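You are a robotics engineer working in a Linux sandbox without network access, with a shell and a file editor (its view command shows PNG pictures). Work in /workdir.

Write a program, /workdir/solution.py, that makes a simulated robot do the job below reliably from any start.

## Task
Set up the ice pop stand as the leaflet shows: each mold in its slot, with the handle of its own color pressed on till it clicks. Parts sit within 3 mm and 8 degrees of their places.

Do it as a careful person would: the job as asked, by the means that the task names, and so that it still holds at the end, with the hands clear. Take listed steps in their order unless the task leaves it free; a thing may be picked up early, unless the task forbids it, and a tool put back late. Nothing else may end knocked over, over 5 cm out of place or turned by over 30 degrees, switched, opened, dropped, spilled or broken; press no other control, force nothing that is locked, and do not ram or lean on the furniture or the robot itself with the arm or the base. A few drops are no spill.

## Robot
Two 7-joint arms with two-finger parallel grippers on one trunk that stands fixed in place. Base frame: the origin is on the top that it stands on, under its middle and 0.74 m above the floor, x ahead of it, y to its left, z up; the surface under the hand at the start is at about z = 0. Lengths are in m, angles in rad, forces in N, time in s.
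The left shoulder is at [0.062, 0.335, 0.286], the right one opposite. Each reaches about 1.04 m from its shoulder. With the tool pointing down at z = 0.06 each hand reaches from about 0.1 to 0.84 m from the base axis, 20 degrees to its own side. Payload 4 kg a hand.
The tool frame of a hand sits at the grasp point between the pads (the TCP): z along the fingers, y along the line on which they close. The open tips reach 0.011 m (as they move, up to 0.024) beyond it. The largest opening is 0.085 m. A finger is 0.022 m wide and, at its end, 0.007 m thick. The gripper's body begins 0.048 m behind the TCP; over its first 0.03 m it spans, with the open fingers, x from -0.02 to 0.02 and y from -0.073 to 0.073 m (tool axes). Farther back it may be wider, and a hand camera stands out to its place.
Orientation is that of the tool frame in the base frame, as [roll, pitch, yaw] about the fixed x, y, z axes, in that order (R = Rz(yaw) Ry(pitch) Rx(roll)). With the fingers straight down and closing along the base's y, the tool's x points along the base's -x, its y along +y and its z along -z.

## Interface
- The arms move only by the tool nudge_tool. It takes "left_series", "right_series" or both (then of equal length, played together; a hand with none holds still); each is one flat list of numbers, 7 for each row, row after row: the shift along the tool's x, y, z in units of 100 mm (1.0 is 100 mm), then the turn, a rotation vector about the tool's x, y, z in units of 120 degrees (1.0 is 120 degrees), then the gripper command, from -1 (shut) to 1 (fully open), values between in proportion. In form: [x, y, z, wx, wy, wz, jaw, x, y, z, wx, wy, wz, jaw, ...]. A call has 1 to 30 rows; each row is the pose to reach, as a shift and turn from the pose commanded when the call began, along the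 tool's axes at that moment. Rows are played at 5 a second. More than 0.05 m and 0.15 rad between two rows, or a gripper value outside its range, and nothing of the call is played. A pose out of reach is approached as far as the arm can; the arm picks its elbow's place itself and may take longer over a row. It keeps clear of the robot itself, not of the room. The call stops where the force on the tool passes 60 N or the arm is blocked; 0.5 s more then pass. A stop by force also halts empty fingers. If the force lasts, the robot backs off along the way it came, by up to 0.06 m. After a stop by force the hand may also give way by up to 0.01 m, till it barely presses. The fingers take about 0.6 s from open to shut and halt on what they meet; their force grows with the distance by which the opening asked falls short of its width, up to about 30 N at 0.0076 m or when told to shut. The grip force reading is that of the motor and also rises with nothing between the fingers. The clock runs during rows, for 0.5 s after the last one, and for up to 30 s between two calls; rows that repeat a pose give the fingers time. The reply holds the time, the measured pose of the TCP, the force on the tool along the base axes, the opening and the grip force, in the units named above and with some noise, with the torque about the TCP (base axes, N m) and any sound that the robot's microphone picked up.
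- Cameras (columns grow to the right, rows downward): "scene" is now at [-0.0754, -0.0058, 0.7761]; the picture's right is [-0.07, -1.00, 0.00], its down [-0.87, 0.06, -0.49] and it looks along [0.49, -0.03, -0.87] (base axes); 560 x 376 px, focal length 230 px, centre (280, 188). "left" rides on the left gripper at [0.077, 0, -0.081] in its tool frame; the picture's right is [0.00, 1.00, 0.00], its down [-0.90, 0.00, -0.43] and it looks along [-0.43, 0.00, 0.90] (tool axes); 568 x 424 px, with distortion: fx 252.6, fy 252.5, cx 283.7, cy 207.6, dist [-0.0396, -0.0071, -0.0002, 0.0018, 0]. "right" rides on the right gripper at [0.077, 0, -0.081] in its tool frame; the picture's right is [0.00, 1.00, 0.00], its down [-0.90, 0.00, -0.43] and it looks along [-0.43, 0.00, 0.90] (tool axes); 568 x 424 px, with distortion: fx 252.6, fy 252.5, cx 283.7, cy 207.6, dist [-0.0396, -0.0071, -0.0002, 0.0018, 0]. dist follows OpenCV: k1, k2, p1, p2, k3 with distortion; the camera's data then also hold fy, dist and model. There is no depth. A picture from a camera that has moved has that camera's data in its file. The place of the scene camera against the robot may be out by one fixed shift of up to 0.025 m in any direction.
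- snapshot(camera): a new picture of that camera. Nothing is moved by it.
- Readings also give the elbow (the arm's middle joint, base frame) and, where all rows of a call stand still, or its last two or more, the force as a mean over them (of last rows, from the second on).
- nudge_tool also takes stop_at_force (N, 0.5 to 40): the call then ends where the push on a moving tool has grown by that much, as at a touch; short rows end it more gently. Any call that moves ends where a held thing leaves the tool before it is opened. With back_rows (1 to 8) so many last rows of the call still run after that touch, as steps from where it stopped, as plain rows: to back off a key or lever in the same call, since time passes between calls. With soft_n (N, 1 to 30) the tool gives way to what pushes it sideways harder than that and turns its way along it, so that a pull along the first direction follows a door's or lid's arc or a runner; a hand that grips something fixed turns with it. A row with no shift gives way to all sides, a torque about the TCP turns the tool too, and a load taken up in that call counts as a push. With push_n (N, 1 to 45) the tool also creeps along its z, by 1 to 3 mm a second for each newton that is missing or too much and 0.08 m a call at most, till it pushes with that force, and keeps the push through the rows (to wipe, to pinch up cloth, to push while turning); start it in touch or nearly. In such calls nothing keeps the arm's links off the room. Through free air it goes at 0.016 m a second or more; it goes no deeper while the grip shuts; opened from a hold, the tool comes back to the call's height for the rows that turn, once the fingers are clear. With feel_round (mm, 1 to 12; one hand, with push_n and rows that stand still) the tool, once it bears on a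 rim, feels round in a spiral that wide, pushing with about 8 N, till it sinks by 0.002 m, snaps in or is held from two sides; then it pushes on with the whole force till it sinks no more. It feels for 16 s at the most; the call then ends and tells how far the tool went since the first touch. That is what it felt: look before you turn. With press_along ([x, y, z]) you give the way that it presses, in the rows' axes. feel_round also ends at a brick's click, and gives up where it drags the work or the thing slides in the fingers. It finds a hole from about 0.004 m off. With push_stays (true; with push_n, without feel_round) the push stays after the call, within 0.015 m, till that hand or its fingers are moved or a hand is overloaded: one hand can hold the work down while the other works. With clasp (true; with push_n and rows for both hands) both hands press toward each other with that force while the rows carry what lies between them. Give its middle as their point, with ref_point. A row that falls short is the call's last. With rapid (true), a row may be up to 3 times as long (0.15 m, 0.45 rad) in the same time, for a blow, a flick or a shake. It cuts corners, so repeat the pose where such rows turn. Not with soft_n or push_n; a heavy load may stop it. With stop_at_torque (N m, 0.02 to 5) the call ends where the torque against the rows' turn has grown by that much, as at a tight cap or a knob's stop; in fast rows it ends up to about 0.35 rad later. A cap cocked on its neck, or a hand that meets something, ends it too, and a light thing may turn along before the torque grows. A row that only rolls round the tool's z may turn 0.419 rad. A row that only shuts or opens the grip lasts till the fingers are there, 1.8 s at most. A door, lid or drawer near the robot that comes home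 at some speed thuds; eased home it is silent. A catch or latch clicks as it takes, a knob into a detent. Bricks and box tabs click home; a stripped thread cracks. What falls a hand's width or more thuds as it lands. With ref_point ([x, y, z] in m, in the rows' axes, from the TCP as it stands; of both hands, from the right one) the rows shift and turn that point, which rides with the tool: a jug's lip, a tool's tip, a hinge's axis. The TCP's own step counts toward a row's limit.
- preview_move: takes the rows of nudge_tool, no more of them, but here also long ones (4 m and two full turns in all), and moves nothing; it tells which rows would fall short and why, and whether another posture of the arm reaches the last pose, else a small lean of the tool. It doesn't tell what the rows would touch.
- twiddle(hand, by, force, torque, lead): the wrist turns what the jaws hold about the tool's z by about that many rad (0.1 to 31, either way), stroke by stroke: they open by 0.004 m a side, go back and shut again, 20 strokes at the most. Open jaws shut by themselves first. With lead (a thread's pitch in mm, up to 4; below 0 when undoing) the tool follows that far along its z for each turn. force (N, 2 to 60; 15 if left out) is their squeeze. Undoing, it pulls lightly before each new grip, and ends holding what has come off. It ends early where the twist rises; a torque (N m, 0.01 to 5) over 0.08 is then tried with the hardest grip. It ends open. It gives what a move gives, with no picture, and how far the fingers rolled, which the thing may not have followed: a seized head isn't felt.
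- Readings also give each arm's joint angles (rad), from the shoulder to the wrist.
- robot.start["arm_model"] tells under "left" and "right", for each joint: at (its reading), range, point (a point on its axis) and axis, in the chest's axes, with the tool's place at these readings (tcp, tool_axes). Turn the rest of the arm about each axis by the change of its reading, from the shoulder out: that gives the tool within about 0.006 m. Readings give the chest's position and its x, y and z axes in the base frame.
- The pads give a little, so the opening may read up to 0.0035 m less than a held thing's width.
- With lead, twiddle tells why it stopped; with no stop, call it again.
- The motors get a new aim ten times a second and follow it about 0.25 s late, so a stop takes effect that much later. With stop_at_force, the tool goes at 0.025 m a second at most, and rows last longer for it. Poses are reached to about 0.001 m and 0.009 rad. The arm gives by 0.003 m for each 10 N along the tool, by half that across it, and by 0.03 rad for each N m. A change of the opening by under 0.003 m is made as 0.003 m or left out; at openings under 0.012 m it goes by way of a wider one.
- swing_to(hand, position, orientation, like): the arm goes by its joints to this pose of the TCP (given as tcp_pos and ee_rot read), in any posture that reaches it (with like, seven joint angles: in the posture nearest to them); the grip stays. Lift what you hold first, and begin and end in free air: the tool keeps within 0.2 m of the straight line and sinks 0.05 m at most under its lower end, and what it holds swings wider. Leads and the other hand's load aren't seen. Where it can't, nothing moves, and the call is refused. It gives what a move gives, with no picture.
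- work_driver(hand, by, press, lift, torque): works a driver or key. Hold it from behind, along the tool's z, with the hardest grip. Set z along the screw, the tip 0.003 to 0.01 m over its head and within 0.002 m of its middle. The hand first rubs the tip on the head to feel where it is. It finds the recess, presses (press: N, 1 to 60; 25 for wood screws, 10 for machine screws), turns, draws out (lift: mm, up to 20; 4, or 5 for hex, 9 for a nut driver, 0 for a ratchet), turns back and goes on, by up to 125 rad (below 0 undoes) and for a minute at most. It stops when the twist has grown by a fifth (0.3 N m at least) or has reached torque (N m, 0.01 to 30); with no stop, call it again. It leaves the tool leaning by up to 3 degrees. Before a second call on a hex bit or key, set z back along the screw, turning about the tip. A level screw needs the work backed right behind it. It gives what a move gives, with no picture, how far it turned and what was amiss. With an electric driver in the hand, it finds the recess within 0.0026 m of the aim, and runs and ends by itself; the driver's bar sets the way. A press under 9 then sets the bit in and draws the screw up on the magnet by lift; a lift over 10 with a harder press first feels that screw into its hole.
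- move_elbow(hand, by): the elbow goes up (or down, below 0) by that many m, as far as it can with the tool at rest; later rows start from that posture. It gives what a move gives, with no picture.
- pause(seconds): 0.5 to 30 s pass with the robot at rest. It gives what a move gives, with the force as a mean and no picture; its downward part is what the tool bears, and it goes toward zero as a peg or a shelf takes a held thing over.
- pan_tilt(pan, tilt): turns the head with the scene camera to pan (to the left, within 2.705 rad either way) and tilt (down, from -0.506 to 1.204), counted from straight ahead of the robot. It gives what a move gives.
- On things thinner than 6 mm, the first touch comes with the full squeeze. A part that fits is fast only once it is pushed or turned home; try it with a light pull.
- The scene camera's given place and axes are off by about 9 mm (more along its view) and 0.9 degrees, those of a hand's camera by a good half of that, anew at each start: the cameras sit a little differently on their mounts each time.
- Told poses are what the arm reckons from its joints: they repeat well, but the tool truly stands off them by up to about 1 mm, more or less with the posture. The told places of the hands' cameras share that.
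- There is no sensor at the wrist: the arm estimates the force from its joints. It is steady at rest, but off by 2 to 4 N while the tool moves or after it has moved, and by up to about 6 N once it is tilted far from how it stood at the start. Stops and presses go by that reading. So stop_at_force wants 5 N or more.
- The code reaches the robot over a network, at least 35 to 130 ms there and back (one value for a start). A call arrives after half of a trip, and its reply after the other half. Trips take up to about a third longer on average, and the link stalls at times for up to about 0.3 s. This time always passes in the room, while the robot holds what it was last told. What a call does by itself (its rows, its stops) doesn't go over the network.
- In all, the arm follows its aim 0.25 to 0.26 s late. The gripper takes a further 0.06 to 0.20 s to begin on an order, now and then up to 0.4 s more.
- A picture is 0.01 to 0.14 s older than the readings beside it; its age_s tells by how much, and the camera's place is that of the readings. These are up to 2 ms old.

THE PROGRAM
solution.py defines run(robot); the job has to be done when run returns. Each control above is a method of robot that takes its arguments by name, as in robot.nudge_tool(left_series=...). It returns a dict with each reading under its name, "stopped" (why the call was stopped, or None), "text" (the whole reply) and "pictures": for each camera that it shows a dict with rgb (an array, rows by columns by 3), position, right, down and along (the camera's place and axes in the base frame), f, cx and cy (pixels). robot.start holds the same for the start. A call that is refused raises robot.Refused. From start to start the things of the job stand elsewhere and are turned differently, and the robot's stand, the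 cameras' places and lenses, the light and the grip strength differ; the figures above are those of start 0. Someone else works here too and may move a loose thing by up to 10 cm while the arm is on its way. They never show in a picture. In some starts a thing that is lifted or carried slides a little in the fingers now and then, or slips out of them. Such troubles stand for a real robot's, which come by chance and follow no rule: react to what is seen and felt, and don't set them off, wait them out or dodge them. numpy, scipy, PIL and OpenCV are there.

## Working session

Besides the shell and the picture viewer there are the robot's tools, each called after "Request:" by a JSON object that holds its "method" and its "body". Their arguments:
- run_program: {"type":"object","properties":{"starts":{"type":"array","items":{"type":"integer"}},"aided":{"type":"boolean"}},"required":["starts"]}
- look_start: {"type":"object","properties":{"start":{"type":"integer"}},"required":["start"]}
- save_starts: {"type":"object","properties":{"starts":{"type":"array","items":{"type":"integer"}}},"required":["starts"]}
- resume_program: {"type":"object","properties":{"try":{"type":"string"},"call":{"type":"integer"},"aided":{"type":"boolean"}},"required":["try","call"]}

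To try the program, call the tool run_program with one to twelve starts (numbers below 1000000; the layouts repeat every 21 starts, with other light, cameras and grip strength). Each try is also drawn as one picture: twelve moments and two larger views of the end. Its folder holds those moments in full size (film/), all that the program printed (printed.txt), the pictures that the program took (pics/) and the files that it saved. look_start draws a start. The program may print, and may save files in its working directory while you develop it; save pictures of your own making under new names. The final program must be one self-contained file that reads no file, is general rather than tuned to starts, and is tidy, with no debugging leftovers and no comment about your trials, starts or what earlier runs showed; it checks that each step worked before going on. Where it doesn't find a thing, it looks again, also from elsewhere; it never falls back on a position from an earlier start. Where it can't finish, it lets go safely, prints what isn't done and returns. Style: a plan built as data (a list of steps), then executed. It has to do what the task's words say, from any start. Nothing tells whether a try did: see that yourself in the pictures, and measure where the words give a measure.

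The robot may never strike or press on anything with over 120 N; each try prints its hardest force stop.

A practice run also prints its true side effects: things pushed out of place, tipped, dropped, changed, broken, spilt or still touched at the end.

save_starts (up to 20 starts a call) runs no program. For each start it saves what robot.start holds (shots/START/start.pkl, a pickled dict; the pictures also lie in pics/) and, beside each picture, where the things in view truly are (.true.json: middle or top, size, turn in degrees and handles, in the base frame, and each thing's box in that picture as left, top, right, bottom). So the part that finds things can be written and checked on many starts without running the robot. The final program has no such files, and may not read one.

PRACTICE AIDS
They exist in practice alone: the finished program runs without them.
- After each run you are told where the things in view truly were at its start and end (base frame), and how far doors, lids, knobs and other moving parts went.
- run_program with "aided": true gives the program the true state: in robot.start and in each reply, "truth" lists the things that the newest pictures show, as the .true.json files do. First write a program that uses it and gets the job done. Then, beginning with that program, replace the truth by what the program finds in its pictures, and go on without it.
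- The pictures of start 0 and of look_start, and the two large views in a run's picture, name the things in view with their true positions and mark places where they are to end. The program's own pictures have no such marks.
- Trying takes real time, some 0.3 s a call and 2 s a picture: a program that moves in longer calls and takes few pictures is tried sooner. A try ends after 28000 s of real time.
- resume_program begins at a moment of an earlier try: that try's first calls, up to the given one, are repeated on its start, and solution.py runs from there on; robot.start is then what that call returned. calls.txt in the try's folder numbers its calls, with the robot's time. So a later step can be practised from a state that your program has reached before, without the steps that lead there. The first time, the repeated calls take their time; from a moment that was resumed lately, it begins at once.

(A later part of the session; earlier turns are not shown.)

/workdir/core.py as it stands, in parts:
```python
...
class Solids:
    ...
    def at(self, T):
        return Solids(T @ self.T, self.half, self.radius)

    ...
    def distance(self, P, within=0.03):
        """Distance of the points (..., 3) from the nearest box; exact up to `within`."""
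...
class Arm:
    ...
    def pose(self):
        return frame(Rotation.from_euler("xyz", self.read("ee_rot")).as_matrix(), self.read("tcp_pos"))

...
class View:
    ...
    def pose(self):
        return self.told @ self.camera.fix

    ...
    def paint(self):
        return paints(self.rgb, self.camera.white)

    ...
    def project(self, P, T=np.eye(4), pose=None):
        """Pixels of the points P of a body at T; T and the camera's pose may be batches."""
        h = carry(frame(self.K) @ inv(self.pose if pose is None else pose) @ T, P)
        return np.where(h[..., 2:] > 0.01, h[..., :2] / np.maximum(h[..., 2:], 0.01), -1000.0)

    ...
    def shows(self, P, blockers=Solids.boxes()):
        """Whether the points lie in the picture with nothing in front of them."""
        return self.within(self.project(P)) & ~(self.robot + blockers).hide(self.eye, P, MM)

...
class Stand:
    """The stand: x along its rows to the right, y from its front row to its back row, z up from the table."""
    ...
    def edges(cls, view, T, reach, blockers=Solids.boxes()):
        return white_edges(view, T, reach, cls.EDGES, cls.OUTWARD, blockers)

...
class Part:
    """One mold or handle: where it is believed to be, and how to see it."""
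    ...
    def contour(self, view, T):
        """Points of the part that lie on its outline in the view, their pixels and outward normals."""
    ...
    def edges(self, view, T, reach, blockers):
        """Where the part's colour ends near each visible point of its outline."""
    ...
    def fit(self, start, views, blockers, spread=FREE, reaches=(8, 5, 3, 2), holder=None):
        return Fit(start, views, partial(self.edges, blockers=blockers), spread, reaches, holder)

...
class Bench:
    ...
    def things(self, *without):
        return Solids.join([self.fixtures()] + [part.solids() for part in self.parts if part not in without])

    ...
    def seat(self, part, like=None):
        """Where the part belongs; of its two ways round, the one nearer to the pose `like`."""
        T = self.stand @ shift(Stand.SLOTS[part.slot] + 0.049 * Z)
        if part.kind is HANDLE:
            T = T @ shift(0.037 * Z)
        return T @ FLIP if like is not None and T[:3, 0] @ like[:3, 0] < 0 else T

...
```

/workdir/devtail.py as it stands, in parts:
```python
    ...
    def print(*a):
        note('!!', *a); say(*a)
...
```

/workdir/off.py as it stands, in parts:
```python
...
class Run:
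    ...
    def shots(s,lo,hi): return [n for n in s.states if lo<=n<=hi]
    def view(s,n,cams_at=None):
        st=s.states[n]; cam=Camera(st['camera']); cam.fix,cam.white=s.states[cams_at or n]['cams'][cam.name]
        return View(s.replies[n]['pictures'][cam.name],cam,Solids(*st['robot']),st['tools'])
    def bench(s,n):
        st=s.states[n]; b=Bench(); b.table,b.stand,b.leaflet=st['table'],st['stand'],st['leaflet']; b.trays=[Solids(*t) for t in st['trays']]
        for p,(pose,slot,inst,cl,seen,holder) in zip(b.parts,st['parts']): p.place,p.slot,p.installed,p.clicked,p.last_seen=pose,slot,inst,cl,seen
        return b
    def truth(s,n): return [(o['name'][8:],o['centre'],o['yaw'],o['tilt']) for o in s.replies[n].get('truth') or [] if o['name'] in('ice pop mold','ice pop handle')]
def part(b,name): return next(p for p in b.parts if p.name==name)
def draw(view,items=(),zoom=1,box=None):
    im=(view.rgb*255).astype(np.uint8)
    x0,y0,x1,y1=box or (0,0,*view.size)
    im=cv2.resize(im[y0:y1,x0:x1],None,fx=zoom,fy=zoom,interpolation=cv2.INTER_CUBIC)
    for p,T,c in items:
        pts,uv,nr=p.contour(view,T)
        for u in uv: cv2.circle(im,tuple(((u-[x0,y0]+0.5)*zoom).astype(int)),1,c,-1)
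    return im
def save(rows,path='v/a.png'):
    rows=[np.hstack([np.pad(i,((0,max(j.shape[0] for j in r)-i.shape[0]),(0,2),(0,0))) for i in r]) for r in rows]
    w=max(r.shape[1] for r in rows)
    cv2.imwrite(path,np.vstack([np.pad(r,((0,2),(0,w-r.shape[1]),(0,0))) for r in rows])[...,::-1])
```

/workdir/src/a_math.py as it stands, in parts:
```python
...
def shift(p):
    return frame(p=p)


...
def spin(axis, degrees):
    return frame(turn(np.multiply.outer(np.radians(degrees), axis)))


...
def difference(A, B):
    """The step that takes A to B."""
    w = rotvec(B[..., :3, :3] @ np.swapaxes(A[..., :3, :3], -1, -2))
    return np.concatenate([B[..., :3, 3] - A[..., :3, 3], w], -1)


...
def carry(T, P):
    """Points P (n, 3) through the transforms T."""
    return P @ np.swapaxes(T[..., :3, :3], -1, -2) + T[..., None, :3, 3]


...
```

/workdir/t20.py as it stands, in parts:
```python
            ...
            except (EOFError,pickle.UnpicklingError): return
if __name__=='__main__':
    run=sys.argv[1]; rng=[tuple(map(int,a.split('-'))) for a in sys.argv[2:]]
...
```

```bash
cd /workdir && ls runs/016_start0; grep -n "" runs/016_start0/notes.txt | cut -c1-190 | sed -n 1,220p
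```

```text
calls.pkl
calls.txt
film
film.png
notes.txt
pics
printed.txt
solution.py
states.pkl
1:[14 4] calibrated left [ 0.9 -4.4  8.4 -0.1 -0.3  0.9] [316.3 -62.7  -0.3] [1. 1. 1. 1. 1.] [96.1 89.8 82. ]
2:[27 6] calibrated right [-3.   2.5  2.6  0.5  0.1 -0.4] [315.7 -62.9   0.4] [0.9 1.  0.8 1.  1. ] [92.9 90.2 83.9]
3:[29 6] leaflet [591.5 -39.1  -4.4] ['red', 'orange', 'yellow', 'green', 'blue', 'purple'] 0.96807927
4:[35 7] tray [ 331.2 -348.     0.4] 0.7761917
5:[35 8] search purple handle [ 203.9 -412.2   13.9] [0.9 0.3 0.3] 0.93 [94 52 82]
6:[35 8] search blue handle [ 410.  -164.4   20.2] [ 0.3  0.9 -0.3] 0.9 [94  0 37]
7:[35 8] search green handle [ 425.1 -489.3   18.7] [ 1.  -0.1 -0.3] 0.93 [ 65 104  36]
8:[35 8] search yellow handle [ 303.2 -297.7   23.5] [ 0.9  0.4 -0.3] 0.89 [104  92  85]
9:[35 9] search orange handle [ 274.  -496.9   19.1] [ 0.1 -0.9 -0.4] 0.62 [43 41 74]
10:[35 9] search red handle [ 348.3 -470.7   23. ] [-0.   1.  -0.3] 0.9 [ 79  77 125]
11:[35 10] search purple mold [538.5  46.   29. ] [ 0.4  0.9 -0.2] 0.31 [ 0  0 13]
12:[35 10] search blue mold [ 498.2 -137.8   43. ] [ 0.5  0.6 -0.6] 0.25 [29  0  0]
13:[35 10] search green mold [197.3 108.6  43.2] [ 0.2 -0.5  0.8] 0.71 [ 0  0 25]
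14:[35 11] search yellow mold [ 498.4 -230.2   95.6] [-0.4 -0.8  0.5] 0.24 [29  0  4]
15:[35 11] search orange mold [ 530.9 -118.    48.6] [ 0.1  0.9 -0.5] 0.21 [15  0  4]
16:[41 13] tray [330.9 222.3  -0.3] 0.6589168
17:[41 13] search purple mold [339.  219.8  45.8] [-0.  0.  1.] 0.91 [61 62 68]
18:[41 13] search blue mold [254.3 401.5  41.1] [0. 0. 1.] 0.8 [21 49 64]
19:[41 13] search green mold [191.  127.1  41.7] [ 0. -0.  1.] 0.78 [34 68 63]
20:[41 13] search yellow mold [338.6 143.7  46.2] [0. 0. 1.] 0.8 [45 69 62]
21:[41 13] search orange mold [173.3 280.4  39.4] [ 0. -0.  1.] 0.75 [54 67 42]
22:[41 14] search red mold [373.2 309.9  45.8] [0. 0. 1.] 0.79 [72 62 40]
23:[41 14] leaflet aligned [591.5 -39.1  -4.4] [578.3 -33.3  -2.3] [64 31  0  3 36  0  7] [78 33  0 63 61  0 49]
24:[41 14] pick yellow mold left 0.4 width 26 36 at [ 0.  -0.  42.6] tool z [-0. -0. -1.] [338.6 143.7  46.2]
25:[44 14]   around red mold [ 0.   0.  -0.8  0.3 -0.6 -0. ] 0.0 [0]
26:[44 14]   target yellow mold [-0.   2.1 -1.1  2.6 -0.1 -0.4] 0.74 [91]
27:[44 14]   around green mold [ 0.1 -0.  -0.7 -0.3 -1.2  0.6] 0.92 [114]
28:[44 14]   around purple mold [-0.6  1.  -0.7  0.2  0.3  0.5] 0.71 [56]
29:[46 14]   around red mold [ 0.   0.  -0.8  0.3 -0.6 -0. ] 0.0 [0 0]
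30:[46 14]   target yellow mold [ 0.  -0.1  0.1 -0.   0.   0.1] 0.76 [ 91 114]
31:[46 14]   around green mold [ 0.1 -0.1  0.1  0.  -0.   0.2] 0.96 [114 120]
32:[46 14]   around purple mold [-0.1  0.1  0.  -0.   0.   0.2] 0.82 [56 47]
33:[48 14]   down None [ 0.4 -0.3 -0.3  0.1 -0.3  0.2]
34:[49 14]   shut 25.6 26.0 17.8 [ 0.6 -0.2  0.1]
35:[52 14]   hold yellow mold [ 0.7 -0.4 -0.7  0.1 -0.1 -0.2] [68] [85] 25.6
36:[54 15]   hold yellow mold [ 0.4 -0.3 -0.7 -0.5 -0.1 -0.2] [73] [85] 25.6
37:[54 15]   stand [ 0.9  0.3  0.  -0.  -0.  -0.6] 0.93 [167]
38:[57 15]   hold yellow mold [ 0.3 -0.4 -0.7 -0.3 -0.  -0.1] [71] [85] 25.6
39:[57 15]   stand [-0.3  0.2  0.  -0.  -0.  -0.1] 0.93 [153]
40:[59 15]   seat stopped in row 11  [0.3 0.3 0.8 0.1 0.  0. ] [1.2 0.2 0.2]
41:[62 15]   seated yellow mold [ 0.4  0.2  0.6 -0.6  0.2  0.3] 0.83 [60]
42:[62 15] pick orange mold right 2.2 width 26 36 at [-0.   0.  42.6] tool z [-0.  0. -1.] [173.3 280.4  39.4]
43:[69 16]   target orange mold [ 0.7 -1.1  1.5 -1.3 -1.6  2.4] 0.44 [90]
44:[69 16]   around green mold [ 1.2 -1.9 -0.1 -0.  -0.   1.2] 0.82 [104]
45:[69 16]   around blue mold [-1.9 -0.3 -0.1  0.1 -0.5 -0.8] 0.74 [70]
46:[69 16]   around purple mold [ 0.4 -1.1 -0.1  0.  -0.  -1. ] 0.72 [51]
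47:[69 16] !! put the back row's molds in: no longer in place: orange mold
48:[71 16] looking at [173.3 280.4   0. ] left 0.2 ['orange mold']
49:[80 17] search orange mold [172.5 281.5  39.6] [0. 0. 1.] 0.71 [44 60 88]
50:[80 17] pick orange mold left 3.1 width 26 36 at [-5.6  0.  40.8] tool z [-0.6 -0.2 -0.8] [172.5 281.5  39.6]
51:[84 17]   target orange mold [ 1.4  0.4  1.3  2.3 -1.2 -0.4] 0.68 [108]
52:[84 17]   around green mold [-1.4  0.3 -0.2 -0.   0.   0. ] 0.62 [113]
53:[84 17]   around blue mold [ 1.3 -0.4 -0.  -0.   0.  -0.2] 0.81 [43]
54:[84 17]   around purple mold [-0.4  0.1 -0.  -0.   0.   0. ] 0.29 [4]
55:[86 17]   target orange mold [-0.3  0.2 -0.1 -0.  -0.  -2. ] 0.77 [108 120]
56:[86 18]   around green mold [ 0.4  0.8 -0.2 -0.  -0.   1.7] 0.69 [113 118]
57:[86 18]   around blue mold [-0.1 -0.  -0.  -0.   0.   0.2] 0.82 [43  3]
58:[86 18]   around purple mold [-0.4  0.1 -0.  -0.   0.   0. ] 0.29 [4 0]
59:[88 18]   down None [ 0.4 -0.6  0.1  0.1  0.   0.4]
60:[89 18]   shut 25.6 26.0 17.6 [ 0.5 -0.2  1.2]
61:[92 18]   hold orange mold [ 0.5  0.4 -0.5  0.4 -0.  -0.2] [86] [108] 25.6
62:[96 18]   hold orange mold [-0.2  0.9 -0.7  0.3 -0.   0.1] [86] [105] 25.6
63:[96 18]   stand [ 0.   0.5 -0.   0.  -0.  -0. ] 0.95 [173]
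64:[99 18]   hold orange mold [ 0.   1.2 -0.7  0.4  0.   0.2] [89] [106] 25.6
65:[99 18]   stand [-0.  -0.2 -0.   0.  -0.   0. ] 0.93 [183]
66:[101 18]   seat stopped in row 4 ( [-0.2 -0.  38.2  0.1 -0.3 -0.2] [1.  0.3 2.1]
67:[101 18] !! put the back row's molds in: the orange mold does not go in
68:[108 19]   measured orange mold [-2.7 -0.2  2.1 -0.3 -0.7 -0.8] 0.62 [100  53  53] 25.6
69:[111 19]   hold orange mold [ 0.4 -0.1 -0.4  0.1 -0.1 -0.1] [70] [100] 25.6
70:[111 19]   stand [-0.1  0.1 -0.   0.  -0.  -0. ] 0.95 [177]
71:[114 19]   hold orange mold [ 0.7 -0.2 -0.3  0.3 -0.1 -0.2] [68] [102] 25.6
72:[114 19]   stand [-0.3 -0.3 -0.   0.  -0.   0.1] 0.93 [192]
73:[116 19]   seat stopped in row 11  [-0.  -0.5 -0.1 -0.2 -0.2 -0. ] [1.3 0.5 3. ]
74:[119 20]   seated orange mold [ 1.   0.3 -0.1  0.2 -0.4 -0.5] 0.73 [83]
75:[119 20] pick red mold left 0.5 width 26 36 at [-0.   0.  42.6] tool z [-0. -0. -1.] [373.2 309.9  45.8]
76:[122 20]   target red mold [-0.1  0.1 -0.7  0.3 -0.6 -0.6] 0.84 [83]
77:[122 20]   around blue mold [ 0.1  0.3 -0.  -0.  -0.   0.1] 0.77 [115]
78:[122 20]   around purple mold [-0.2 -0.   0.  -0.  -0.  -0.1] 0.85 [55]
79:[124 20]   target red mold [-0.2 -0.1  0.1  0.   0.  -0. ] 0.89 [ 83 102]
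80:[124 20]   around blue mold [-0.3 -0.1 -0.1 -0.   0.  -0. ] 0.75 [115  67]
81:[124 20]   around purple mold [-0.1 -0.2  0.  -0.  -0.  -0.3] 0.91 [55 55]
82:[126 20]   down None [-0.1 -0.4 -0.  -0.2 -0.1 -0.1]
83:[127 20]   shut 25.6 26.0 17.8 [ 0.7 -0.1 -0.1]
84:[130 20]   hold red mold [ 0.3  0.8 -1.1  0.2 -0.1  0.3] [61] [87] 25.6
85:[132 20]   hold red mold [ 0.3  0.7 -1.   0.2 -0.1  0.2] [76] [87] 25.6
86:[132 20]   stand [-0.4 -0.3 -0.   0.  -0.  -0.1] 0.94 [166]
87:[135 20]   hold red mold [ 0.4  0.6 -0.9  0.5 -0.1  0. ] [80] [87] 25.6
88:[135 20]   stand [-0.1 -0.2 -0.   0.  -0.   0. ] 0.93 [136]
89:[137 20]   seat stopped in row 11  [-0.   0.1  1.1 -0.2  0.2 -0. ] [-0.2 -0.8  0.9]
90:[140 21]   seated red mold [ 0.1 -0.   0.2  0.5 -0.1 -0.4] 0.86 [59]
91:[140 21] pick purple mold left 0.7 width 26 36 at [ 0.  -0.  42.6] tool z [ 0.  0. -1.] [338.5 219.5  45.1]
92:[143 21]   around green mold [ 0.   0.2  0.3  0.   0.  -0.8] 0.55 [82]
93:[143 21]   target purple mold [0.5 0.5 0.  0.  0.  0.4] 0.84 [94]
94:[145 21]   around green mold [-0.1 -0.1  0.  -0.  -0.  -0.3] 0.6 [81 56]
95:[145 21]   target purple mold [-0.1  0.1  0.2  0.   0.   0.1] 0.88 [ 94 114]
96:[147 21]   down None [-0.3 -0.2 -0.5  0.2  0.1 -0.1]
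97:[148 21]   shut 25.6 26.0 17.7 [ 0.2 -1.5  0. ]
98:[151 21]   hold purple mold [ 0.3 -0.  -0.9 -0.2 -0.1 -0.1] [70] [86] 25.6
99:[153 22]   hold purple mold [ 0.8  0.3 -0.8  0.1  0.1  0.1] [73] [81] 25.6
100:[153 22]   stand [ 0.6 -0.2  0.   0.  -0.  -0.1] 0.92 [117]
101:[156 22]   hold purple mold [ 1.1 -0.  -0.7  0.2  0.   0.2] [73] [86] 25.6
102:[156 22]   stand [ 0.2  0.1  0.   0.  -0.   0.1] 0.89 [80]
103:[158 22]   seat stopped in row 11  [ 0.3 -0.1  0.9 -0.1  0.2 -0.2] [ 1.1 -1.5 -0.2]
104:[161 22]   seated purple mold [ 0.1 -0.3  0.2  0.7  0.4 -0.6] 0.86 [60]
105:[161 22] pick blue mold left 2.2 width 26 36 at [ 2.  -0.  42.4] tool z [-0.1 -0.2 -1. ] [253.6 401.   40.8]
106:[165 22]   target blue mold [ 1.2  1.5  0.1  0.  -0.   1.1] 0.51 [102]
107:[167 22]   target blue mold [-0.2  0.3 -0.1 -0.  -0.  -1.1] 0.62 [102 120]
108:[169 22]   down None [-0.  -0.6 -0.7 -0.3  0.2 -0.2]
109:[170 22]   shut 25.6 26.0 17.7 [ 0.9 -0.7  1.2]
110:[173 23]   hold blue mold [-0.4  0.7 -0.1  0.4  0.1  0.2] [76] [96] 25.6
111:[176 23]   hold blue mold [-0.6  0.6 -1.   0.4  0.   0.2] [81] [95] 25.6
112:[176 23]   stand [-0.4  0.2 -0.  -0.  -0.  -0. ] 0.91 [105]
113:[179 23]   hold blue mold [-1.2  0.7 -1.   0.5  0.   0.2] [79] [96] 25.6
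114:[179 23]   stand [ 0.1 -0.5  0.  -0.  -0.  -0. ] 0.85 [69]
115:[181 23]   seat stopped in row 11  [-0.1  0.1  1.1  0.  -0.3 -0.1] [1.4 0.4 1.5]
116:[184 23]   seated blue mold [ 0.3 -0.8  0.5  0.8  0.3 -0.1] 0.74 [66]
117:[184 23] pick green mold right 0.9 width 26 36 at [-0.   0.  42.6] tool z [ 0. -0. -1.] [191.3 126.3  41. ]
118:[189 24]   target green mold [ 0.6 -0.4  0.   0.   0.  -0.1] 0.68 [89]
119:[191 24]   target green mold [ 0.1 -0.1 -0.   0.  -0.  -0.2] 0.75 [ 89 108]
120:[193 24]   down None [-0.6  0.3  0.2  0.2 -0.1 -0.2]
121:[194 24]   shut 25.6 26.0 17.8 [-1.2  1.8  1. ]
122:[197 24]   hold green mold [ 0.3  0.4 -0.3  0.4  0.1  0.1] [77] [84] 25.6
123:[199 24]   hold green mold [ 0.5  0.  -1.   0.1  0.1  0.2] [74] [82] 25.6
124:[199 24]   stand [ 0.1 -0.5  0.   0.  -0.   0.9] 0.89 [81]
125:[202 24]   hold green mold [ 0.7  0.3 -0.6  0.   0.1  0. ] [69] [84] 25.6
126:[202 24]   stand [ 0.  -0.2  0.   0.  -0.  -0.1] 0.76 [61]
127:[204 24]   seat stopped in row 11  [ 0.4 -0.4  0.7 -0.2 -0.2 -0.3] [0.2 0.4 0.7]
128:[207 24]   seated green mold [ 0.1  0.  -0.   0.4  0.4 -0.3] 0.82 [58]
129:[214 25]   stand [-0.3  0.7 -0.  -0.  -0.  -0.5] 0.97 [125 114 135]
130:[214 25]   seated red mold [ 0.3 -0.7  0.8 -0.3 -0.7 -0.6] 0.89 [53 33 73]
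131:[214 25]   seated orange mold [ 0.6 -0.3  0.9 -0.1 -0.   0.1] 0.78 [61 48 59]
132:[214 25]   seated yellow mold [ 0.6 -0.   1.  -1.1 -0.5 -0.3] 0.86 [61 47 50]
133:[214 25]   seated green mold [-0.9 -0.4 -0.  -0.1  2.2  0.6] 0.83 [52 47 70]
134:[214 25]   seated blue mold [ 1.1 -0.7 -1.2 -0.1  0.2  0.3] 0.68 [45 52 57]
135:[214 25]   seated purple mold [-0.6 -0.2 -0.1  0.6  1.5 -0.2] 0.63 [48 50 47]
136:[214 28] pick yellow handle right 6.3 width 12 22 at [ -0.   13.9 -18.5] tool z [-0.3 -0.2 -0.9] [ 303.2 -297.7   23.5]
137:[217 28]   around red handle [ 0.5  0.4 -0.3  0.4  0.3 -0.3] 0.88 [101]
138:[217 28]   target yellow handle [-0.  -0.1 -0.3  0.9 -0.  -0.2] 0.82 [136]
139:[217 28]   around blue handle [0. 0. 0. 0. 0. 0.] 0.0 [0]
140:[217 28]   around purple handle [-0.1  0.4 -0.5  0.5  0.4 -0.3] 0.78 [35]
141:[219 28]   around red handle [ 0.2  0.3  0.3  0.2  0.4 -0.2] 0.9 [103  89]
142:[219 28]   target yellow handle [ 0.1 -0.1  0.4  1.   0.6 -0.3] 0.79 [136 204]
143:[219 28]   around blue handle [0. 0. 0. 0. 0. 0.] 0.0 [0 0]
144:[219 28]   around purple handle [-0.2  0.1  0.2 -0.6  0.2 -0.4] 0.82 [35 11]
145:[221 28]   down None [ 0.1 -0.6  0.3  0.   0.   0.1]
146:[222 28]   shut 12.0 12.0 29.9 [ 0.4  0.8 -0.5]
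147:[225 28]   hold yellow handle [ 1.2  0.3 -0.6 -0.1 -0.3 -0.3] [58] [197] 12.0
148:[225 28] !! press the back row's handles on: the yellow handle may have slid in the fingers
149:[231 30]   measured yellow handle [  1.4   0.7   5.5  -0.1 -11.6  -0.4] 0.8 [210 106  99] 12.0
150:[231 30]   seated yellow mold [ 0.5  0.5 -0.1 -1.   1.1  0.2] 0.55 [12  0  0]
151:[231 30] hand over at [297.2 107.  186.2] [-0.2  0.7 -0.7] [-0.3 -0.8 -0.5] 0.0
152:[238 30]   measured yellow handle [-0.9  0.7  0.  -0.7  0.1 -0.5] 0.79 [234  83] 12.0
153:[241 31]   measured yellow handle [-0.  -0.   0.1  0.1  0.1 -0.1] 0.79 [234  99] 12.0
154:[243 31]   down None [-0.  -0.4  0.3 -0.3  0.2 -0.1]
155:[244 31]   shut 10.0 10.6 30.3 [1.3 2.7 2.5]
156:[248 31]   measured yellow handle [-0.7  0.4 -0.6  0.4  0.6  0.2] 0.79 [117  70] 10.0
157:[253 31]   hold yellow handle [ 0.8 -0.2 -0.4 -0.2 -0.   0.1] [50] [60] 10.0
158:[253 32]   stand [ 0.3  0.   0.   0.   0.  -0.1] 0.83 [49]
159:[254 32]   seated yellow mold [ 0.2  0.2  0.3 -0.3  0.1 -0.2] 0.68 [40]
160:[256 32]   hold yellow handle [ 1.   0.1  0.7 -0.  -0.1  0.1] [40] [57] 10.0
161:[256 32]   stand [ 0.1  0.4  0.   0.   0.  -0. ] 0.82 [46]
162:[259 32]   hold yellow handle [ 0.6  0.2  0.7  0.  -0.1  0.1] [33] [51] 10.0
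163:[259 32]   stand [ 0.2 -0.5  0.  -0.   0.   0. ] 0.79 [38]
164:[261 32]   seat stopped in row 5 ( [ 0.  -0.9  2.7  0.2 -0.2 -0.4] [-0.2  0.   1.5]
165:[262 32]   press 22 stopped in row 10  [ 0.4 -0.5  1.4 -0.3 -0.  -0.3] [ 0.5 -1.2  0.5] 1
166:[265 32]   seated yellow handle [ 0.3  0.2  0.2  0.7 -0.4 -0. ] 0.86 [68]
167:[265 34] pick orange handle right 6.9 width 12 22 at [ -0.   18.9 -22. ] tool z [-0.   0.3 -1. ] [ 274.  -496.9   19.1]
168:[268 34]   around red handle [-1.2  0.2  0.3 -1.2 -1.  -0.3] 0.88 [127]
169:[268 34]   target orange handle [-0.6  0.4  1.3 -2.3 -1.3  1.5] 0.62 [168]
170:[268 34]   around green handle [-0.4  1.   0.3 -0.3 -0.5 -0.3] 0.94 [144]
171:[268 34]   around purple handle [-0.9  0.5  0.6 -0.1 -0.3  0.8] 0.87 [112]
172:[270 34]   around red handle [-0.2  0.1  0.2  0.3 -0.2  0.2] 0.88 [127 140]
173:[270 34]   target orange handle [-0.4 -0.   0.  -1.5  0.6  0.7] 0.72 [170 205]
174:[270 34]   around green handle [-0.5 -0.1  0.7  0.5  0.1 -0. ] 0.94 [143  98]
175:[270 34]   around purple handle [-0.  -0.2  0.5 -0.4 -0.  -0.1] 0.9 [111  61]
176:[272 34]   down None [-1.2  0.2 -0.9 -0.1  0.1 -0.2]
177:[273 34]   shut 12.0 12.0 30.0 [ 0.9 -0.3  0.1]
178:[276 34]   hold orange handle [ 0.2  1.5  0.5 -0.1 -0.1  0.2] [184] [208] 12.0
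179:[276 35] hand over at [ 207.9 -274.4  163.3] [-0.6  0.7 -0.3] [-0.2 -0.6 -0.7] 0.0
180:[284 35]   measured orange handle [-0.7  0.8  0.8  0.7 -1.9  0.2] 0.78 [209  90] 12.0
181:[287 35]   measured orange handle [-0.1  0.3 -0.  -0.  -0.  -0.1] 0.78 [231 106] 12.0
182:[289 35]   down None [-0.3  0.  -0.   0.1 -0.2 -0. ]
183:[290 35]   shut 10.0 10.6 29.4 [ 1.9 -0.1  2.4]
184:[294 35]   measured orange handle [-1.4  0.1 -0.9  0.3  1.2  0.8] 0.7 [118  78] 10.0
185:[297 36]   hold orange handle [ 1.  -0.4 -0.3 -0.  -0.  -0.1] [35] [59] 10.0
186:[297 36]   stand [-0.1 -0.2  0.  -0.   0.   0. ] 0.87 [69]
187:[298 36]   seated orange mold [-0.9  0.  -0.1 -0.1 -2.   0.2] 0.29 [45]
188:[298 36] !! press the back row's handles on: the orange mold is not in its seat
189:[306 37]   measured orange handle [ 0.7 -0.2  0.8 -0.1  0.4 -0.8] 0.76 [82 76 66] 10.0
190:[306 37] lay aside orange handle [ 144.2 -140.6   45.8]
191:[306 41] !! press the back row's handles on: no free route for the left arm
192:[312 41]   measured orange handle [ 0.1  0.1 -0.3 -0.2 -0.3 -0.3] 0.75 [81 66 78] 10.0
193:[312 41] lay aside orange handle [144.5 -60.6  45.9]
194:[312 45] !! press the back row's handles on: no free route for the left arm
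195:[318 45]   measured orange handle [-0.1  0.   0.1  0.1 -0.  -0. ] 0.78 [81 77 66] 10.0
196:[318 46] lay aside orange handle [144.5 -60.6  45.9]
197:[318 49] !! press the back row's handles on: no free route for the left arm
198:[324 50]   measured orange handle [ 0.1 -0.  -0.1  0.1  0.1  0.1] 0.76 [81 66 76] 10.0
199:[324 50] lay aside orange handle [144.5 -60.6  45.8]
200:[324 53] !! press the back row's handles on: no free route for the left arm
201:[330 54]   measured orange handle [-0.2 -0.   0.3 -0.1  0.4  0. ] 0.75 [82 75 67] 10.0
202:[330 54] lay aside orange handle [164.8  19.3  47.4]
203:[338 54] looking at [347.4 -63.3   0. ] right 0.2 ['orange mold', 'orange handle']
204:[346 57] search orange handle [347.7 -68.8  63. ] [0.1 0.5 0.8] 0.34 [36 19 24]
205:[346 57] search orange mold [348.3 -61.1  48. ] [-0.  -0.1  1. ] 0.74 [73 25 31]
206:[347 57] looking at [158.4   3.9  25. ] left 0.0 ['orange handle']
207:[354 59] search orange handle [158.7   6.   19.9] [-0.5 -0.8 -0.2] 0.38 [45 40 44]
208:[355 59] looking at [ 367.7 -503.9   25. ] right 0.99 ['orange handle']
209:[361 60] search orange handle [ 345.5 -499.2   50.6] [-0.1 -0.3 -0.9] 0.0 [0 0 0]
210:[362 61] looking at [155.8  -5.3  25. ] right 0.53 ['orange handle']
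211:[371 62] search orange handle [141.9  12.   28.2] [ 0.4 -0.5 -0.8] 0.16 [ 0 23 20]
212:[372 62] looking at [ 402.7 -149.7   25. ] right 1.63 ['orange handle']
213:[382 64] looking at [423.5   6.3  25. ] left 1.97 ['orange handle']
214:[388 66] search orange handle [151.8  12.1  15.7] [-0.5 -0.8 -0.4] 0.56 [47 59  0]
215:[389 66] looking at [ 313.6 -200.1   25. ] right 1.35 ['orange handle']
216:[396 67] looking at [ 273.7 -379.6   25. ] right 1.79 ['orange handle']
217:[402 69] search orange handle [ 344.6 -470.4   19.7] [ 0.  -0.9  0.3] 0.0 [0 0 0]
218:[403 69] looking at [145.3 149.4  -0. ] left 2.1 ['orange handle']
219:[409 71] search orange handle [150.6   8.2  23.7] [-0.5 -0.5 -0.7] 0.27 [29 14 16]
220:[410 71] looking at [425.3 148.3  -0. ] left 2.29 ['orange handle']
```

```bash
cd /workdir && cat > t30.py <<'EOF'
import sys
from off import *
r=Run(sys.argv[1],int(sys.argv[3])+2); name=sys.argv[4]
rows=[]
for n in r.shots(int(sys.argv[2]),int(sys.argv[3])):
    v=r.view(n); b=r.bench(n); p=part(b,name)
    print(n,v.camera.name,v.camera.white*100,[t for t in r.truth(n) if p.pose is not None and np.linalg.norm(np.array(t[1])-p.pose[:3,3])<0.05])
    T=p.pose
    im=draw(v,[(p,T,(0,255,255))] if T is not None else [])
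    pm=np.dstack([(v.paint[p.colour]*255).astype(np.uint8)]*3)
    rows.append([im,pm])
save(rows[:4])
EOF
python3 t30.py 016_start0 297 298 "orange mold"
```

```text
297 left [96.1 89.8 82. ] [('mold', [0.346, -0.064, 0.049], -90.0, 0)]
```

View /workdir/v/a.png

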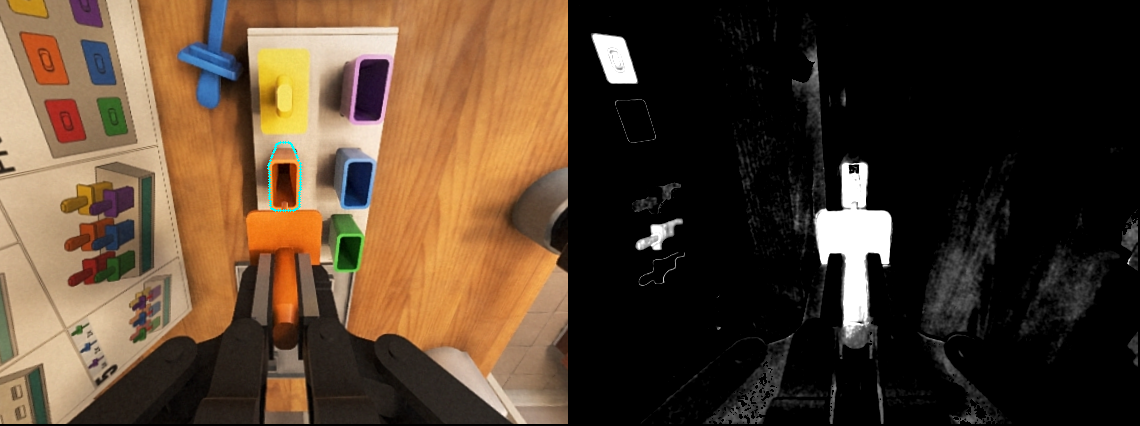

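```bash
cd /workdir && cat > t31.py <<'EOF'
import sys
from off import *
def marks_img(v,p,T,blockers,reach=2,zoom=6,pad=25):
    pts,uv,nr=p.contour(v,T)
    lo=np.maximum(uv.min(0)-pad,0).astype(int); hi=np.minimum(uv.max(0)+pad,v.size).astype(int)
    box=(lo[0],lo[1],hi[0],hi[1]); zoom=max(1,min(zoom,int(520/max(hi-lo))))
    im=draw(v,[],zoom,box)
    pm=cv2.resize(np.dstack([(v.paint[p.colour]*255).astype(np.uint8)]*3)[box[1]:box[3],box[0]:box[2]],None,fx=zoom,fy=zoom,interpolation=cv2.INTER_NEAREST)
    keep={}
    class M(Marks):
        def __init__(s,view,points,normals,pixels,found): keep['all']=(points,pixels,found); super().__init__(view,points,normals,pixels,found)
    old=core.Marks; core.Marks=M; m=p.edges(v,T,reach,blockers); core.Marks=old
    P,px,f=keep['all']
    for img in (im,pm):
        for u,w,ok in zip(v.project(P,T),px,f):
            cv2.circle(img,tuple(((u-lo+0.5)*zoom).astype(int)),2,(0,255,255) if ok else (255,0,255),-1)
            if ok: cv2.circle(img,tuple(((w-lo+0.5)*zoom).astype(int)),1,(0,0,255),-1)
    return [im,pm]
if __name__=='__main__':
    r=Run(sys.argv[1],int(sys.argv[2])+2); n=int(sys.argv[2]); name=sys.argv[3]
    v=r.view(n); b=r.bench(n); p=part(b,name)
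    T=b.seat(p) if len(sys.argv)<5 else p.pose
    f=p.fit(T,[v],b.things(p),Part.KNOWN); print(f.support,f.hits,f.sought,difference(T,f.pose)*U)
    save([marks_img(v,p,T,b.things(p))+marks_img(v,p,f.pose,b.things(p))])
EOF
python3 t31.py 016_start0 297 "orange mold"
```

```text
0.2909090909090909 [16] [45] [-1.   0.  -0.1 -0.1 -2.1  0.2]
```

View /workdir/v/a.png

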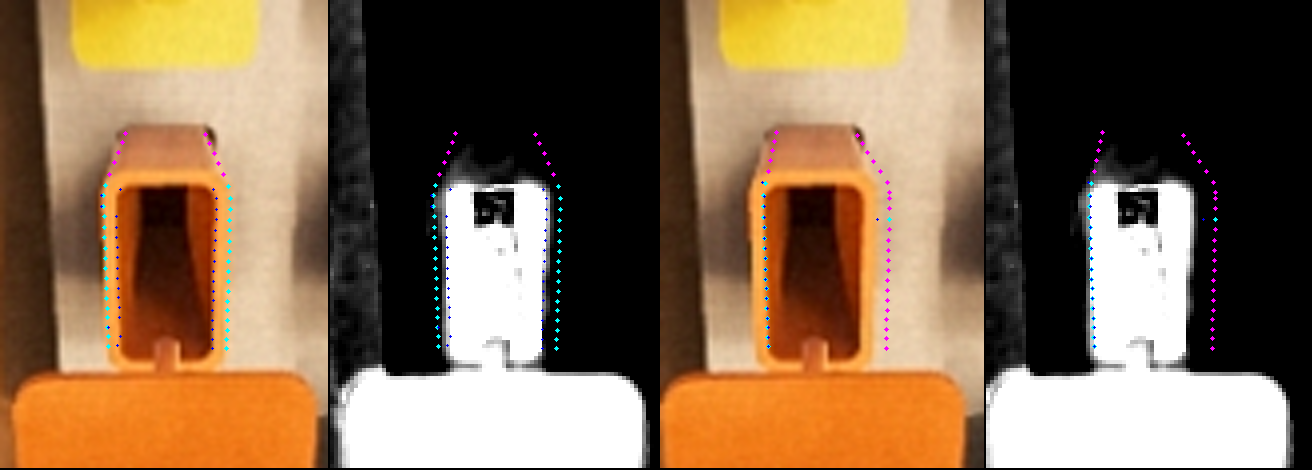

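```bash
cd /workdir && python3 t30.py 016_start0 348 354 "orange handle"; grep -n "" runs/016_start0/notes.txt | cut -c1-160 | sed -n '220,300p' | grep -v "looking at" | head -40
```

```text
350 left [96.1 89.8 82. ] []
352 left [96.1 89.8 82. ] []
354 left [96.1 89.8 82. ] []
221:[416 72] search orange handle [175.1  23.3  42.2] [-0.7 -0.4 -0.6] 0.34 [13  0  0]
224:[440 75] search orange handle [172.1  -6.9  50. ] [ 0.8 -0.4  0.4] 0.27 [24  0  0]
226:[447 77] search orange handle [152.8  11.1  14.6] [-0.6 -0.8 -0. ] 0.48 [42 43 77]
229:[462 81] search orange handle [150.2  10.6  17. ] [-0.3  0.8  0.5] 0.6 [ 0 44 21]
231:[470 82] search orange handle [143.3  -7.   32.2] [ 0.6 -0.8  0.1] 0.34 [ 0  0 17]
236:[501 88] search orange handle [141.1 -38.1  29.7] [-0.   0.9 -0.4] 0.43 [15  0  0]
239:[517 91] search orange handle [ 507.5 -211.4  137.5] [ 0.   0.2 -1. ] 0.5 [ 0  0 11]
241:[525 93] search orange handle [157.3   2.8  28.3] [-0.5 -0.8 -0.3] 0.33 [44 34 30]
243:[532 95] search orange handle [159.    3.4  19. ] [-0.2 -1.  -0. ] 0.23 [ 0 21 37]
246:[547 98] search orange handle [152.5  11.7  15.8] [-0.5 -0.8 -0.4] 0.55 [ 0 47 41]
248:[555 100] search orange handle [156.3   3.   17.1] [-0.4 -0.9 -0.2] 0.39 [45 38 28]
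250:[567 102] search orange handle [ 344.  -490.4   27.7] [-0.1  1.   0.3] 0.05 [0 0 9]
252:[576 103] search orange handle [158.1   6.4  14.7] [-0.5 -0.8 -0.4] 0.39 [32 56 35]
254:[585 105] search orange handle [165.1  -4.8  27.9] [-0.6  0.3 -0.8] 0.28 [27  0  4]
256:[596 107] search orange handle [172.6   1.   23.1] [0.7 0.6 0.3] 0.41 [11  0  0]
258:[604 109] search orange handle [159.7   7.9  33.6] [-0.4 -0.1 -0.9] 0.34 [29  0  3]
260:[611 111] search orange handle [152.2   9.2  18.9] [-0.5 -0.8 -0.3] 0.54 [  4 110  54]
262:[618 112] search orange handle [142.8   5.1  27.4] [ 0.3 -0.2 -0.9] 0.2 [ 0 24 20]
264:[626 114] search orange handle [167.3   0.7  22.7] [0.8 0.4 0.5] 0.45 [ 0 14  0]
267:[647 117] !! press the back row's handles on: nowhere to be seen: orange handle
268:[651 117] !! Not done: press the back row's handles on; press the front row's handles on; check the handles
269:[651 117] !! Not in place: red handle, orange handle, green handle, blue handle, purple handle
```

View /workdir/v/a.png

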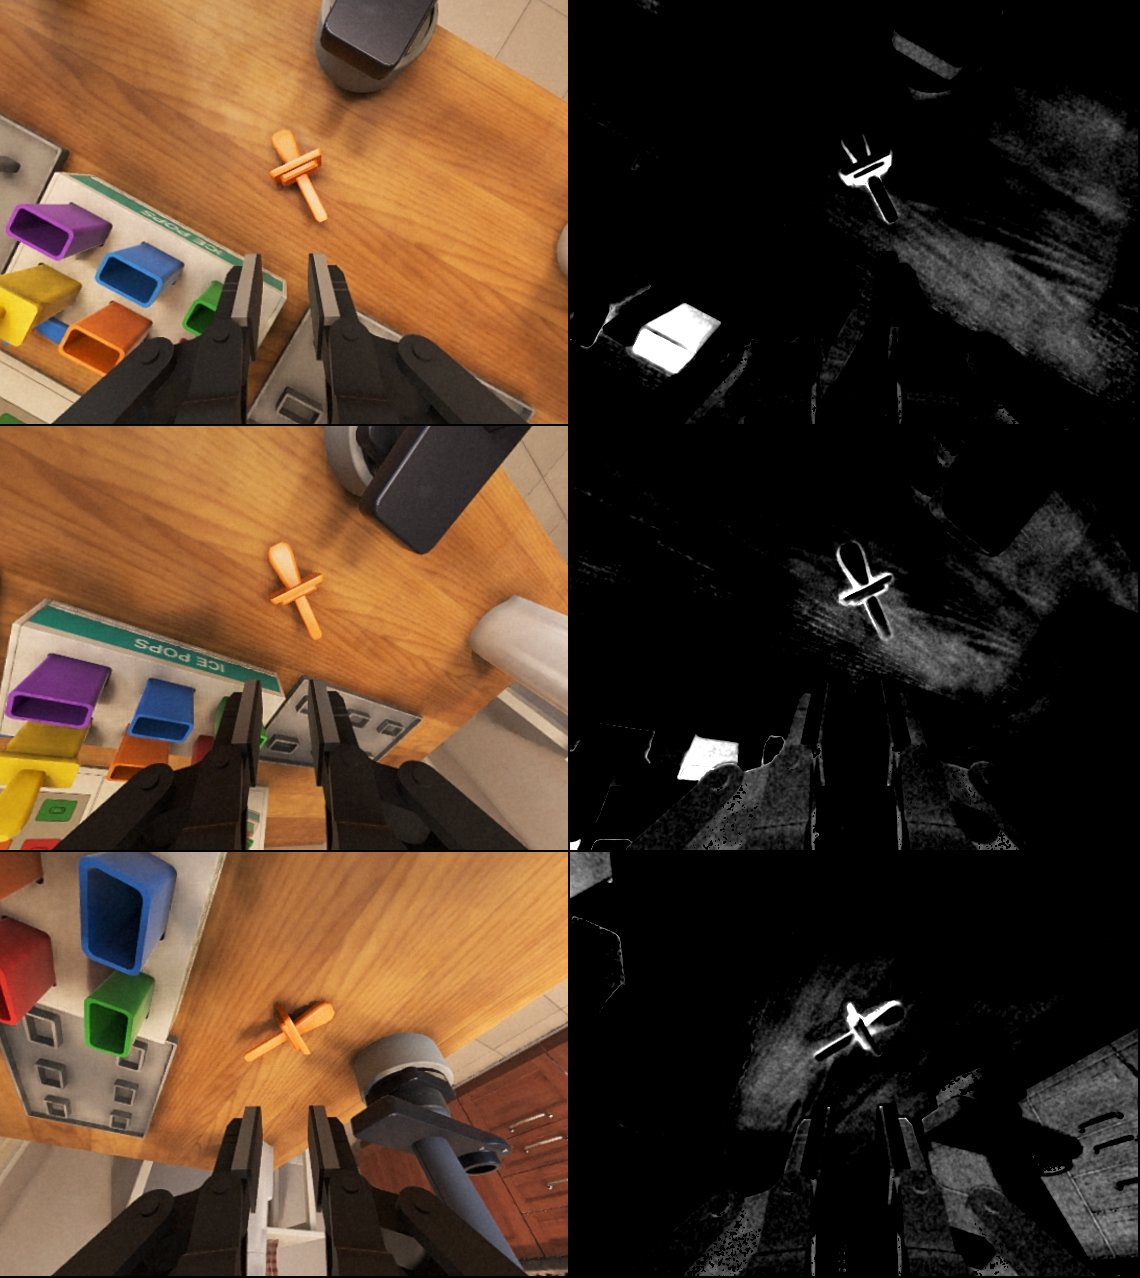

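```bash
cd /workdir && cat dev.py devtail.py | head -90; ls runs | tr '\n' ' '; du -sh runs; df -h . | tail -1; free -g; python3 -c "import sklearn" ; cat src/f_stand.py
```

```text
"""Development wrapper: logs every call and reply, and cuts a try off after a limit of real time or calls."""
import pickle, time
class CutOff(BaseException): pass
class Logged:
    def __init__(s, robot, path='calls.pkl', limit=2400, calls=3000):
        s.robot=robot; s.Refused=robot.Refused; s.f=open(path,'wb'); s.n=0; s.all=0; s.end=time.time()+limit; s.calls=calls
        s.start=s._keep('start',{},robot.start)
    def _keep(s,name,args,r):
        pickle.dump((name,args,r,time.time()),s.f); s.f.flush()
        if isinstance(r,dict):
            s.truth=r.get('truth'); r={k:v for k,v in r.items() if k!='truth'}
        return r
    def __getattr__(s,name):
        def call(**a):
            s.all+=1
            if s.all>s.calls or time.time()>s.end: raise CutOff()
            try: r=getattr(s.robot,name)(**a)
            except s.Refused as e:
                s._keep(name,a,str(e)); raise
            s.n+=1
            return s._keep(name,a,r)
        return call
def it(path):
    with open(path,'rb') as f:
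        while True:
            try: yield pickle.load(f)
            except (EOFError,pickle.UnpicklingError): return
def load(path): return list(it(path))
def state(crew, view):
    b=crew.bench; S=lambda s:(s.T,s.half,s.radius)
    return dict(camera=view.camera.name, fix=view.camera.fix, white=view.camera.white, robot=S(view.robot), tools=view.tools,
                table=b.table, stand=b.stand, leaflet=b.leaflet, trays=[S(t) for t in b.trays],
                cams={c.name:(c.fix,c.white) for c in (crew.left.camera,crew.right.camera,crew.head)},
                parts=[(p.pose,p.slot,p.installed,p.clicked,p.last_seen,p.holder and p.holder.name) for p in b.parts])


import sys, time, traceback, pickle; sys.path.insert(0, '/workdir')
import dev
np.set_printoptions(precision=1, suppress=True, linewidth=200)
_run = run
U = np.array([1e3, 1e3, 1e3, 57.3, 57.3, 57.3])
def run(robot):
    global note, print
    robot = dev.Logged(robot); log = open('notes.txt', 'w'); say = __builtins__['print'] if isinstance(__builtins__, dict) else __builtins__.print
    states = open('states.pkl', 'wb'); snap = Crew.snapshot
    def snapshot(self, camera):
        view = snap(self, camera); pickle.dump((robot.n, dev.state(self, view)), states); states.flush(); return view
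    Crew.snapshot = snapshot
    def note(*a):
        say(f'[{robot.n} {time.process_time():.0f}]', *a, file=log, flush=True)
    def print(*a):
        note('!!', *a); say(*a)
    try: _run(robot)
    except dev.CutOff: print('CUT OFF')
    except Exception: note(traceback.format_exc()); raise
003_start0 004_start0 006_start0 007_start0 008_start1 008_start14 009_start10 009_start11 009_start12 009_start13 009_start2 009_start3 009_start4 009_start5 009_start6 009_start7 009_start8 009_start9 010_start1 010_start3 010_start4 011_start1 011_start14 011_start3 011_start4 012_start1 013_start3 014_start1 015_start0 015_start10 015_start11 015_start12 015_start13 015_start2 015_start3 015_start5 015_start6 015_start7 015_start8 015_start9 016_start0 016_start13 016_start14 016_start15 016_start16 016_start17 016_start18 016_start19 016_start3 016_start5 016_start7 016_start8 6.2G	runs
/dev/vda        252G  7.7G   74G  10% /
               total        used        free      shared  buff/cache   available
Mem:               3           0           3           0           0           3
Swap:              0           0           0
# ---------------------------------------------------------------- the stand

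class Stand:
    """The stand: x along its rows to the right, y from its front row to its back row, z up from the table."""

    TOP = 0.048
    SLOTS = np.array([(x, y, 0) for y in (31, -31) for x in (-72, 0, 72)]) * MM
    BODY = Solids.boxes(*((-117, 117, a, b, 0, 48) for a, b in ((-60, -43), (-19, 19), (43, 60))),
                        *((a, b, -60, 60, 0, 48) for a, b in ((-117, -94), (-50, -22), (22, 50), (94, 117))))
    RIM, HOLE = outline(117, 60, 48, 5), outline(21.65, 11.95, 48, 4)
    EDGES = np.vstack([RIM[0], (SLOTS[:, None] + HOLE[0]).reshape(-1, 3)])
    OUTWARD = np.vstack([RIM[1], np.tile(-HOLE[1], (6, 1))])

    @classmethod
    def match(cls, view, middle, reach, patches=()):
        """A rough pose from the white top with its darker holes, and from `patches` (colour, points) on it."""
        points, outward = cls.EDGES[::6], cls.OUTWARD[::6] * 7 * MM
        pale = cv2.GaussianBlur(view.pale, (0, 0), 1.0)

        def score(T):
            inner, outer = view.project(points - outward, T), view.project(points + outward, T)
            step = (view.pick(pale, inner) - view.pick(pale, outer)) * (view.within(inner) & view.within(outer))
            painted = sum(view.pick(view.paint[colour], view.project(P, T)).mean(-1) for colour, P in patches)
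            return np.clip(step, -0.2, 0.2).mean(-1) / 0.2 + painted / 6

        return best_place(score, (*middle, 0), (*reach, 36), (0.008, 0.008, 6))

    @classmethod
    def edges(cls, view, T, reach, blockers=Solids.boxes()):
        return white_edges(view, T, reach, cls.EDGES, cls.OUTWARD, blockers)

    @classmethod
    def calibrate(cls, views, middle):
        """Finds the camera's true place on its mount, and the stand, from views of the empty stand."""
        camera = views[0].camera
        camera.fix = np.eye(4)
        loose = np.array([0.02, 0.02, 0.02, 0.05, 0.05, 0.2])
        fits = [Fit(cls.match(view, middle, (0.13, 0.13))[0], [view], cls.edges, loose, (8, 6, 4, 3, 2)) for view in views]
        start = placed(place_of(fits[-1].pose))
        marks = [fit.marks[0] for fit in fits]

        def misses(step):
            fix, T = nudged(np.eye(4), step[..., :6]), nudged(start, step[..., 6:])
            return [m.misses(T, m.view.told @ fix) for m in marks]

        step = np.zeros(12)
        for slack in (12, 4, 1.5, 0.5):
            step = solve(lambda s: np.concatenate(misses(s), -1), np.r_[[0.008] * 3, [0.015] * 3, FLAT], step, slack)
        camera.fix, T = nudged(np.eye(4), step[:6]), nudged(start, step[6:])
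        agreement = [(np.abs(r) < 1.3).sum() / (m.sought + 10) for r, m in zip(misses(step), marks)]
        camera.white = cls.white(views, T)
        return T, np.array(agreement)

    @classmethod
    def white(cls, views, T):
        """The colour in which the views show its white top."""
        top = cls.EDGES - 4 * MM * cls.OUTWARD
        return np.median(np.vstack([view.pick(view.rgb, view.project(top, T)) for view in views]), 0).clip(0.1)Traceback (most recent call last):
  File "<string>", line 1, in <module>
    import sklearn
ModuleNotFoundError: No module named 'sklearn'
```

```bash
cd /workdir && mkdir -p ds && cat > mkds.py <<'EOF'
"""Labelled views: the bench with poses confirmed by the truth."""
import sys,glob,os,pickle
from off import *
rng=np.random.default_rng(0)
def key(t): return (t[0],tuple(t[1]),t[2],t[3])
for name in sys.argv[1:]:
    if not os.path.exists(f'runs/{name}/states.pkl'): continue
    r=Run(name,900); shots=[n for n in r.shots(28,len(r.replies)-1) if r.states[n]['camera']!='scene']
    if not shots: continue
    last=shots[-1]; best={}; colour={}
    for n in shots:
        b=r.bench(n)
        for p,st in zip(b.parts,r.states[n]['parts']):
            if p.pose is None: continue
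            for t in r.truth(n):
                if t[0]==p.kind.name and np.linalg.norm(p.pose[:3,3]-t[1])<0.004:
                    k=key(t)+((n,) if st[5] else ())
                    best[k]=(p.name,p.pose,st[5])
    out=[]
    for n in shots:
        b=r.bench(n); b2=r.bench(last)
        if b.stand is None: continue
        b.trays=b2.trays; b.leaflet=b2.leaflet; b.table=b2.table
        known={}; unknown=0
        for t in r.truth(n):
            k=best.get(key(t)+(n,)) or best.get(key(t))
            if k is None: unknown+=1; continue
            nm,T,holder=k
            if t[0]=='mold' and t[3]==0 and not holder: T=shift(np.array(t[1]))@spin(Z,t[2])
            known[nm]=(T,holder)
        if unknown: continue
        v=r.view(n,last)
        for p in b.parts: p.place=known[p.name][0] if p.name in known else None
        seen=[p for p in b.parts if p.colour=='orange' and p.pose is not None and v.shows(carry(p.pose,p.kind.core),b.things(p)).mean()>0.3]
        if not seen: continue
        out.append(dict(run=name,n=n,picture=r.replies[n]['pictures'][v.camera.name],cam=(v.camera.name,v.camera.fix,v.camera.white),robot=r.states[n]['robot'],tools=v.tools,
            table=b.table,stand=b.stand,leaflet=b.leaflet,trays=r.states[last]['trays'],known=known,slots=[p.slot for p in b.parts]))
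    free=[o for o in out if any(k.startswith('orange') and not h and (Stand.BODY.at(o['stand']).distance(T[None,:3,3],0.1)[0]>0.03) for k,(T,h) in o['known'].items())]
    rest=[o for o in out if not any(o is f for f in free)]
    keep=[free[i] for i in rng.permutation(len(free))[:20]]+[rest[i] for i in rng.permutation(len(rest))[:8]]
    for o in keep: pickle.dump(o,open(f"ds/{name}_{o['n']}.pkl",'wb'))
    print(name,len(shots),len(out),len(free),len(keep),flush=True)
EOF
python3 mkds.py $(ls runs | grep -E '^(016|015)_') 009_start4 010_start1 011_start14 2>&1 | tail -30; ls ds | wc -l
```

```text
015_start0 39 16 16 16
015_start10 121 71 51 28
015_start11 134 32 22 28
015_start12 127 73 63 28
015_start13 56 33 19 27
015_start2 122 71 61 28
015_start3 129 72 62 28
015_start5 23 0 0 0
015_start6 136 75 62 28
015_start7 58 38 38 20
015_start8 205 56 35 28
015_start9 126 71 50 28
016_start0 207 69 37 28
016_start13 120 61 42 28
016_start14 261 187 114 28
016_start15 145 73 65 28
016_start16 198 123 113 28
016_start17 129 84 74 28
016_start18 144 73 63 28
016_start19 132 70 60 28
016_start3 131 79 69 28
016_start5 150 74 64 28
016_start7 206 96 89 27
016_start8 175 91 87 24
011_start14 245 114 84 28
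646
```

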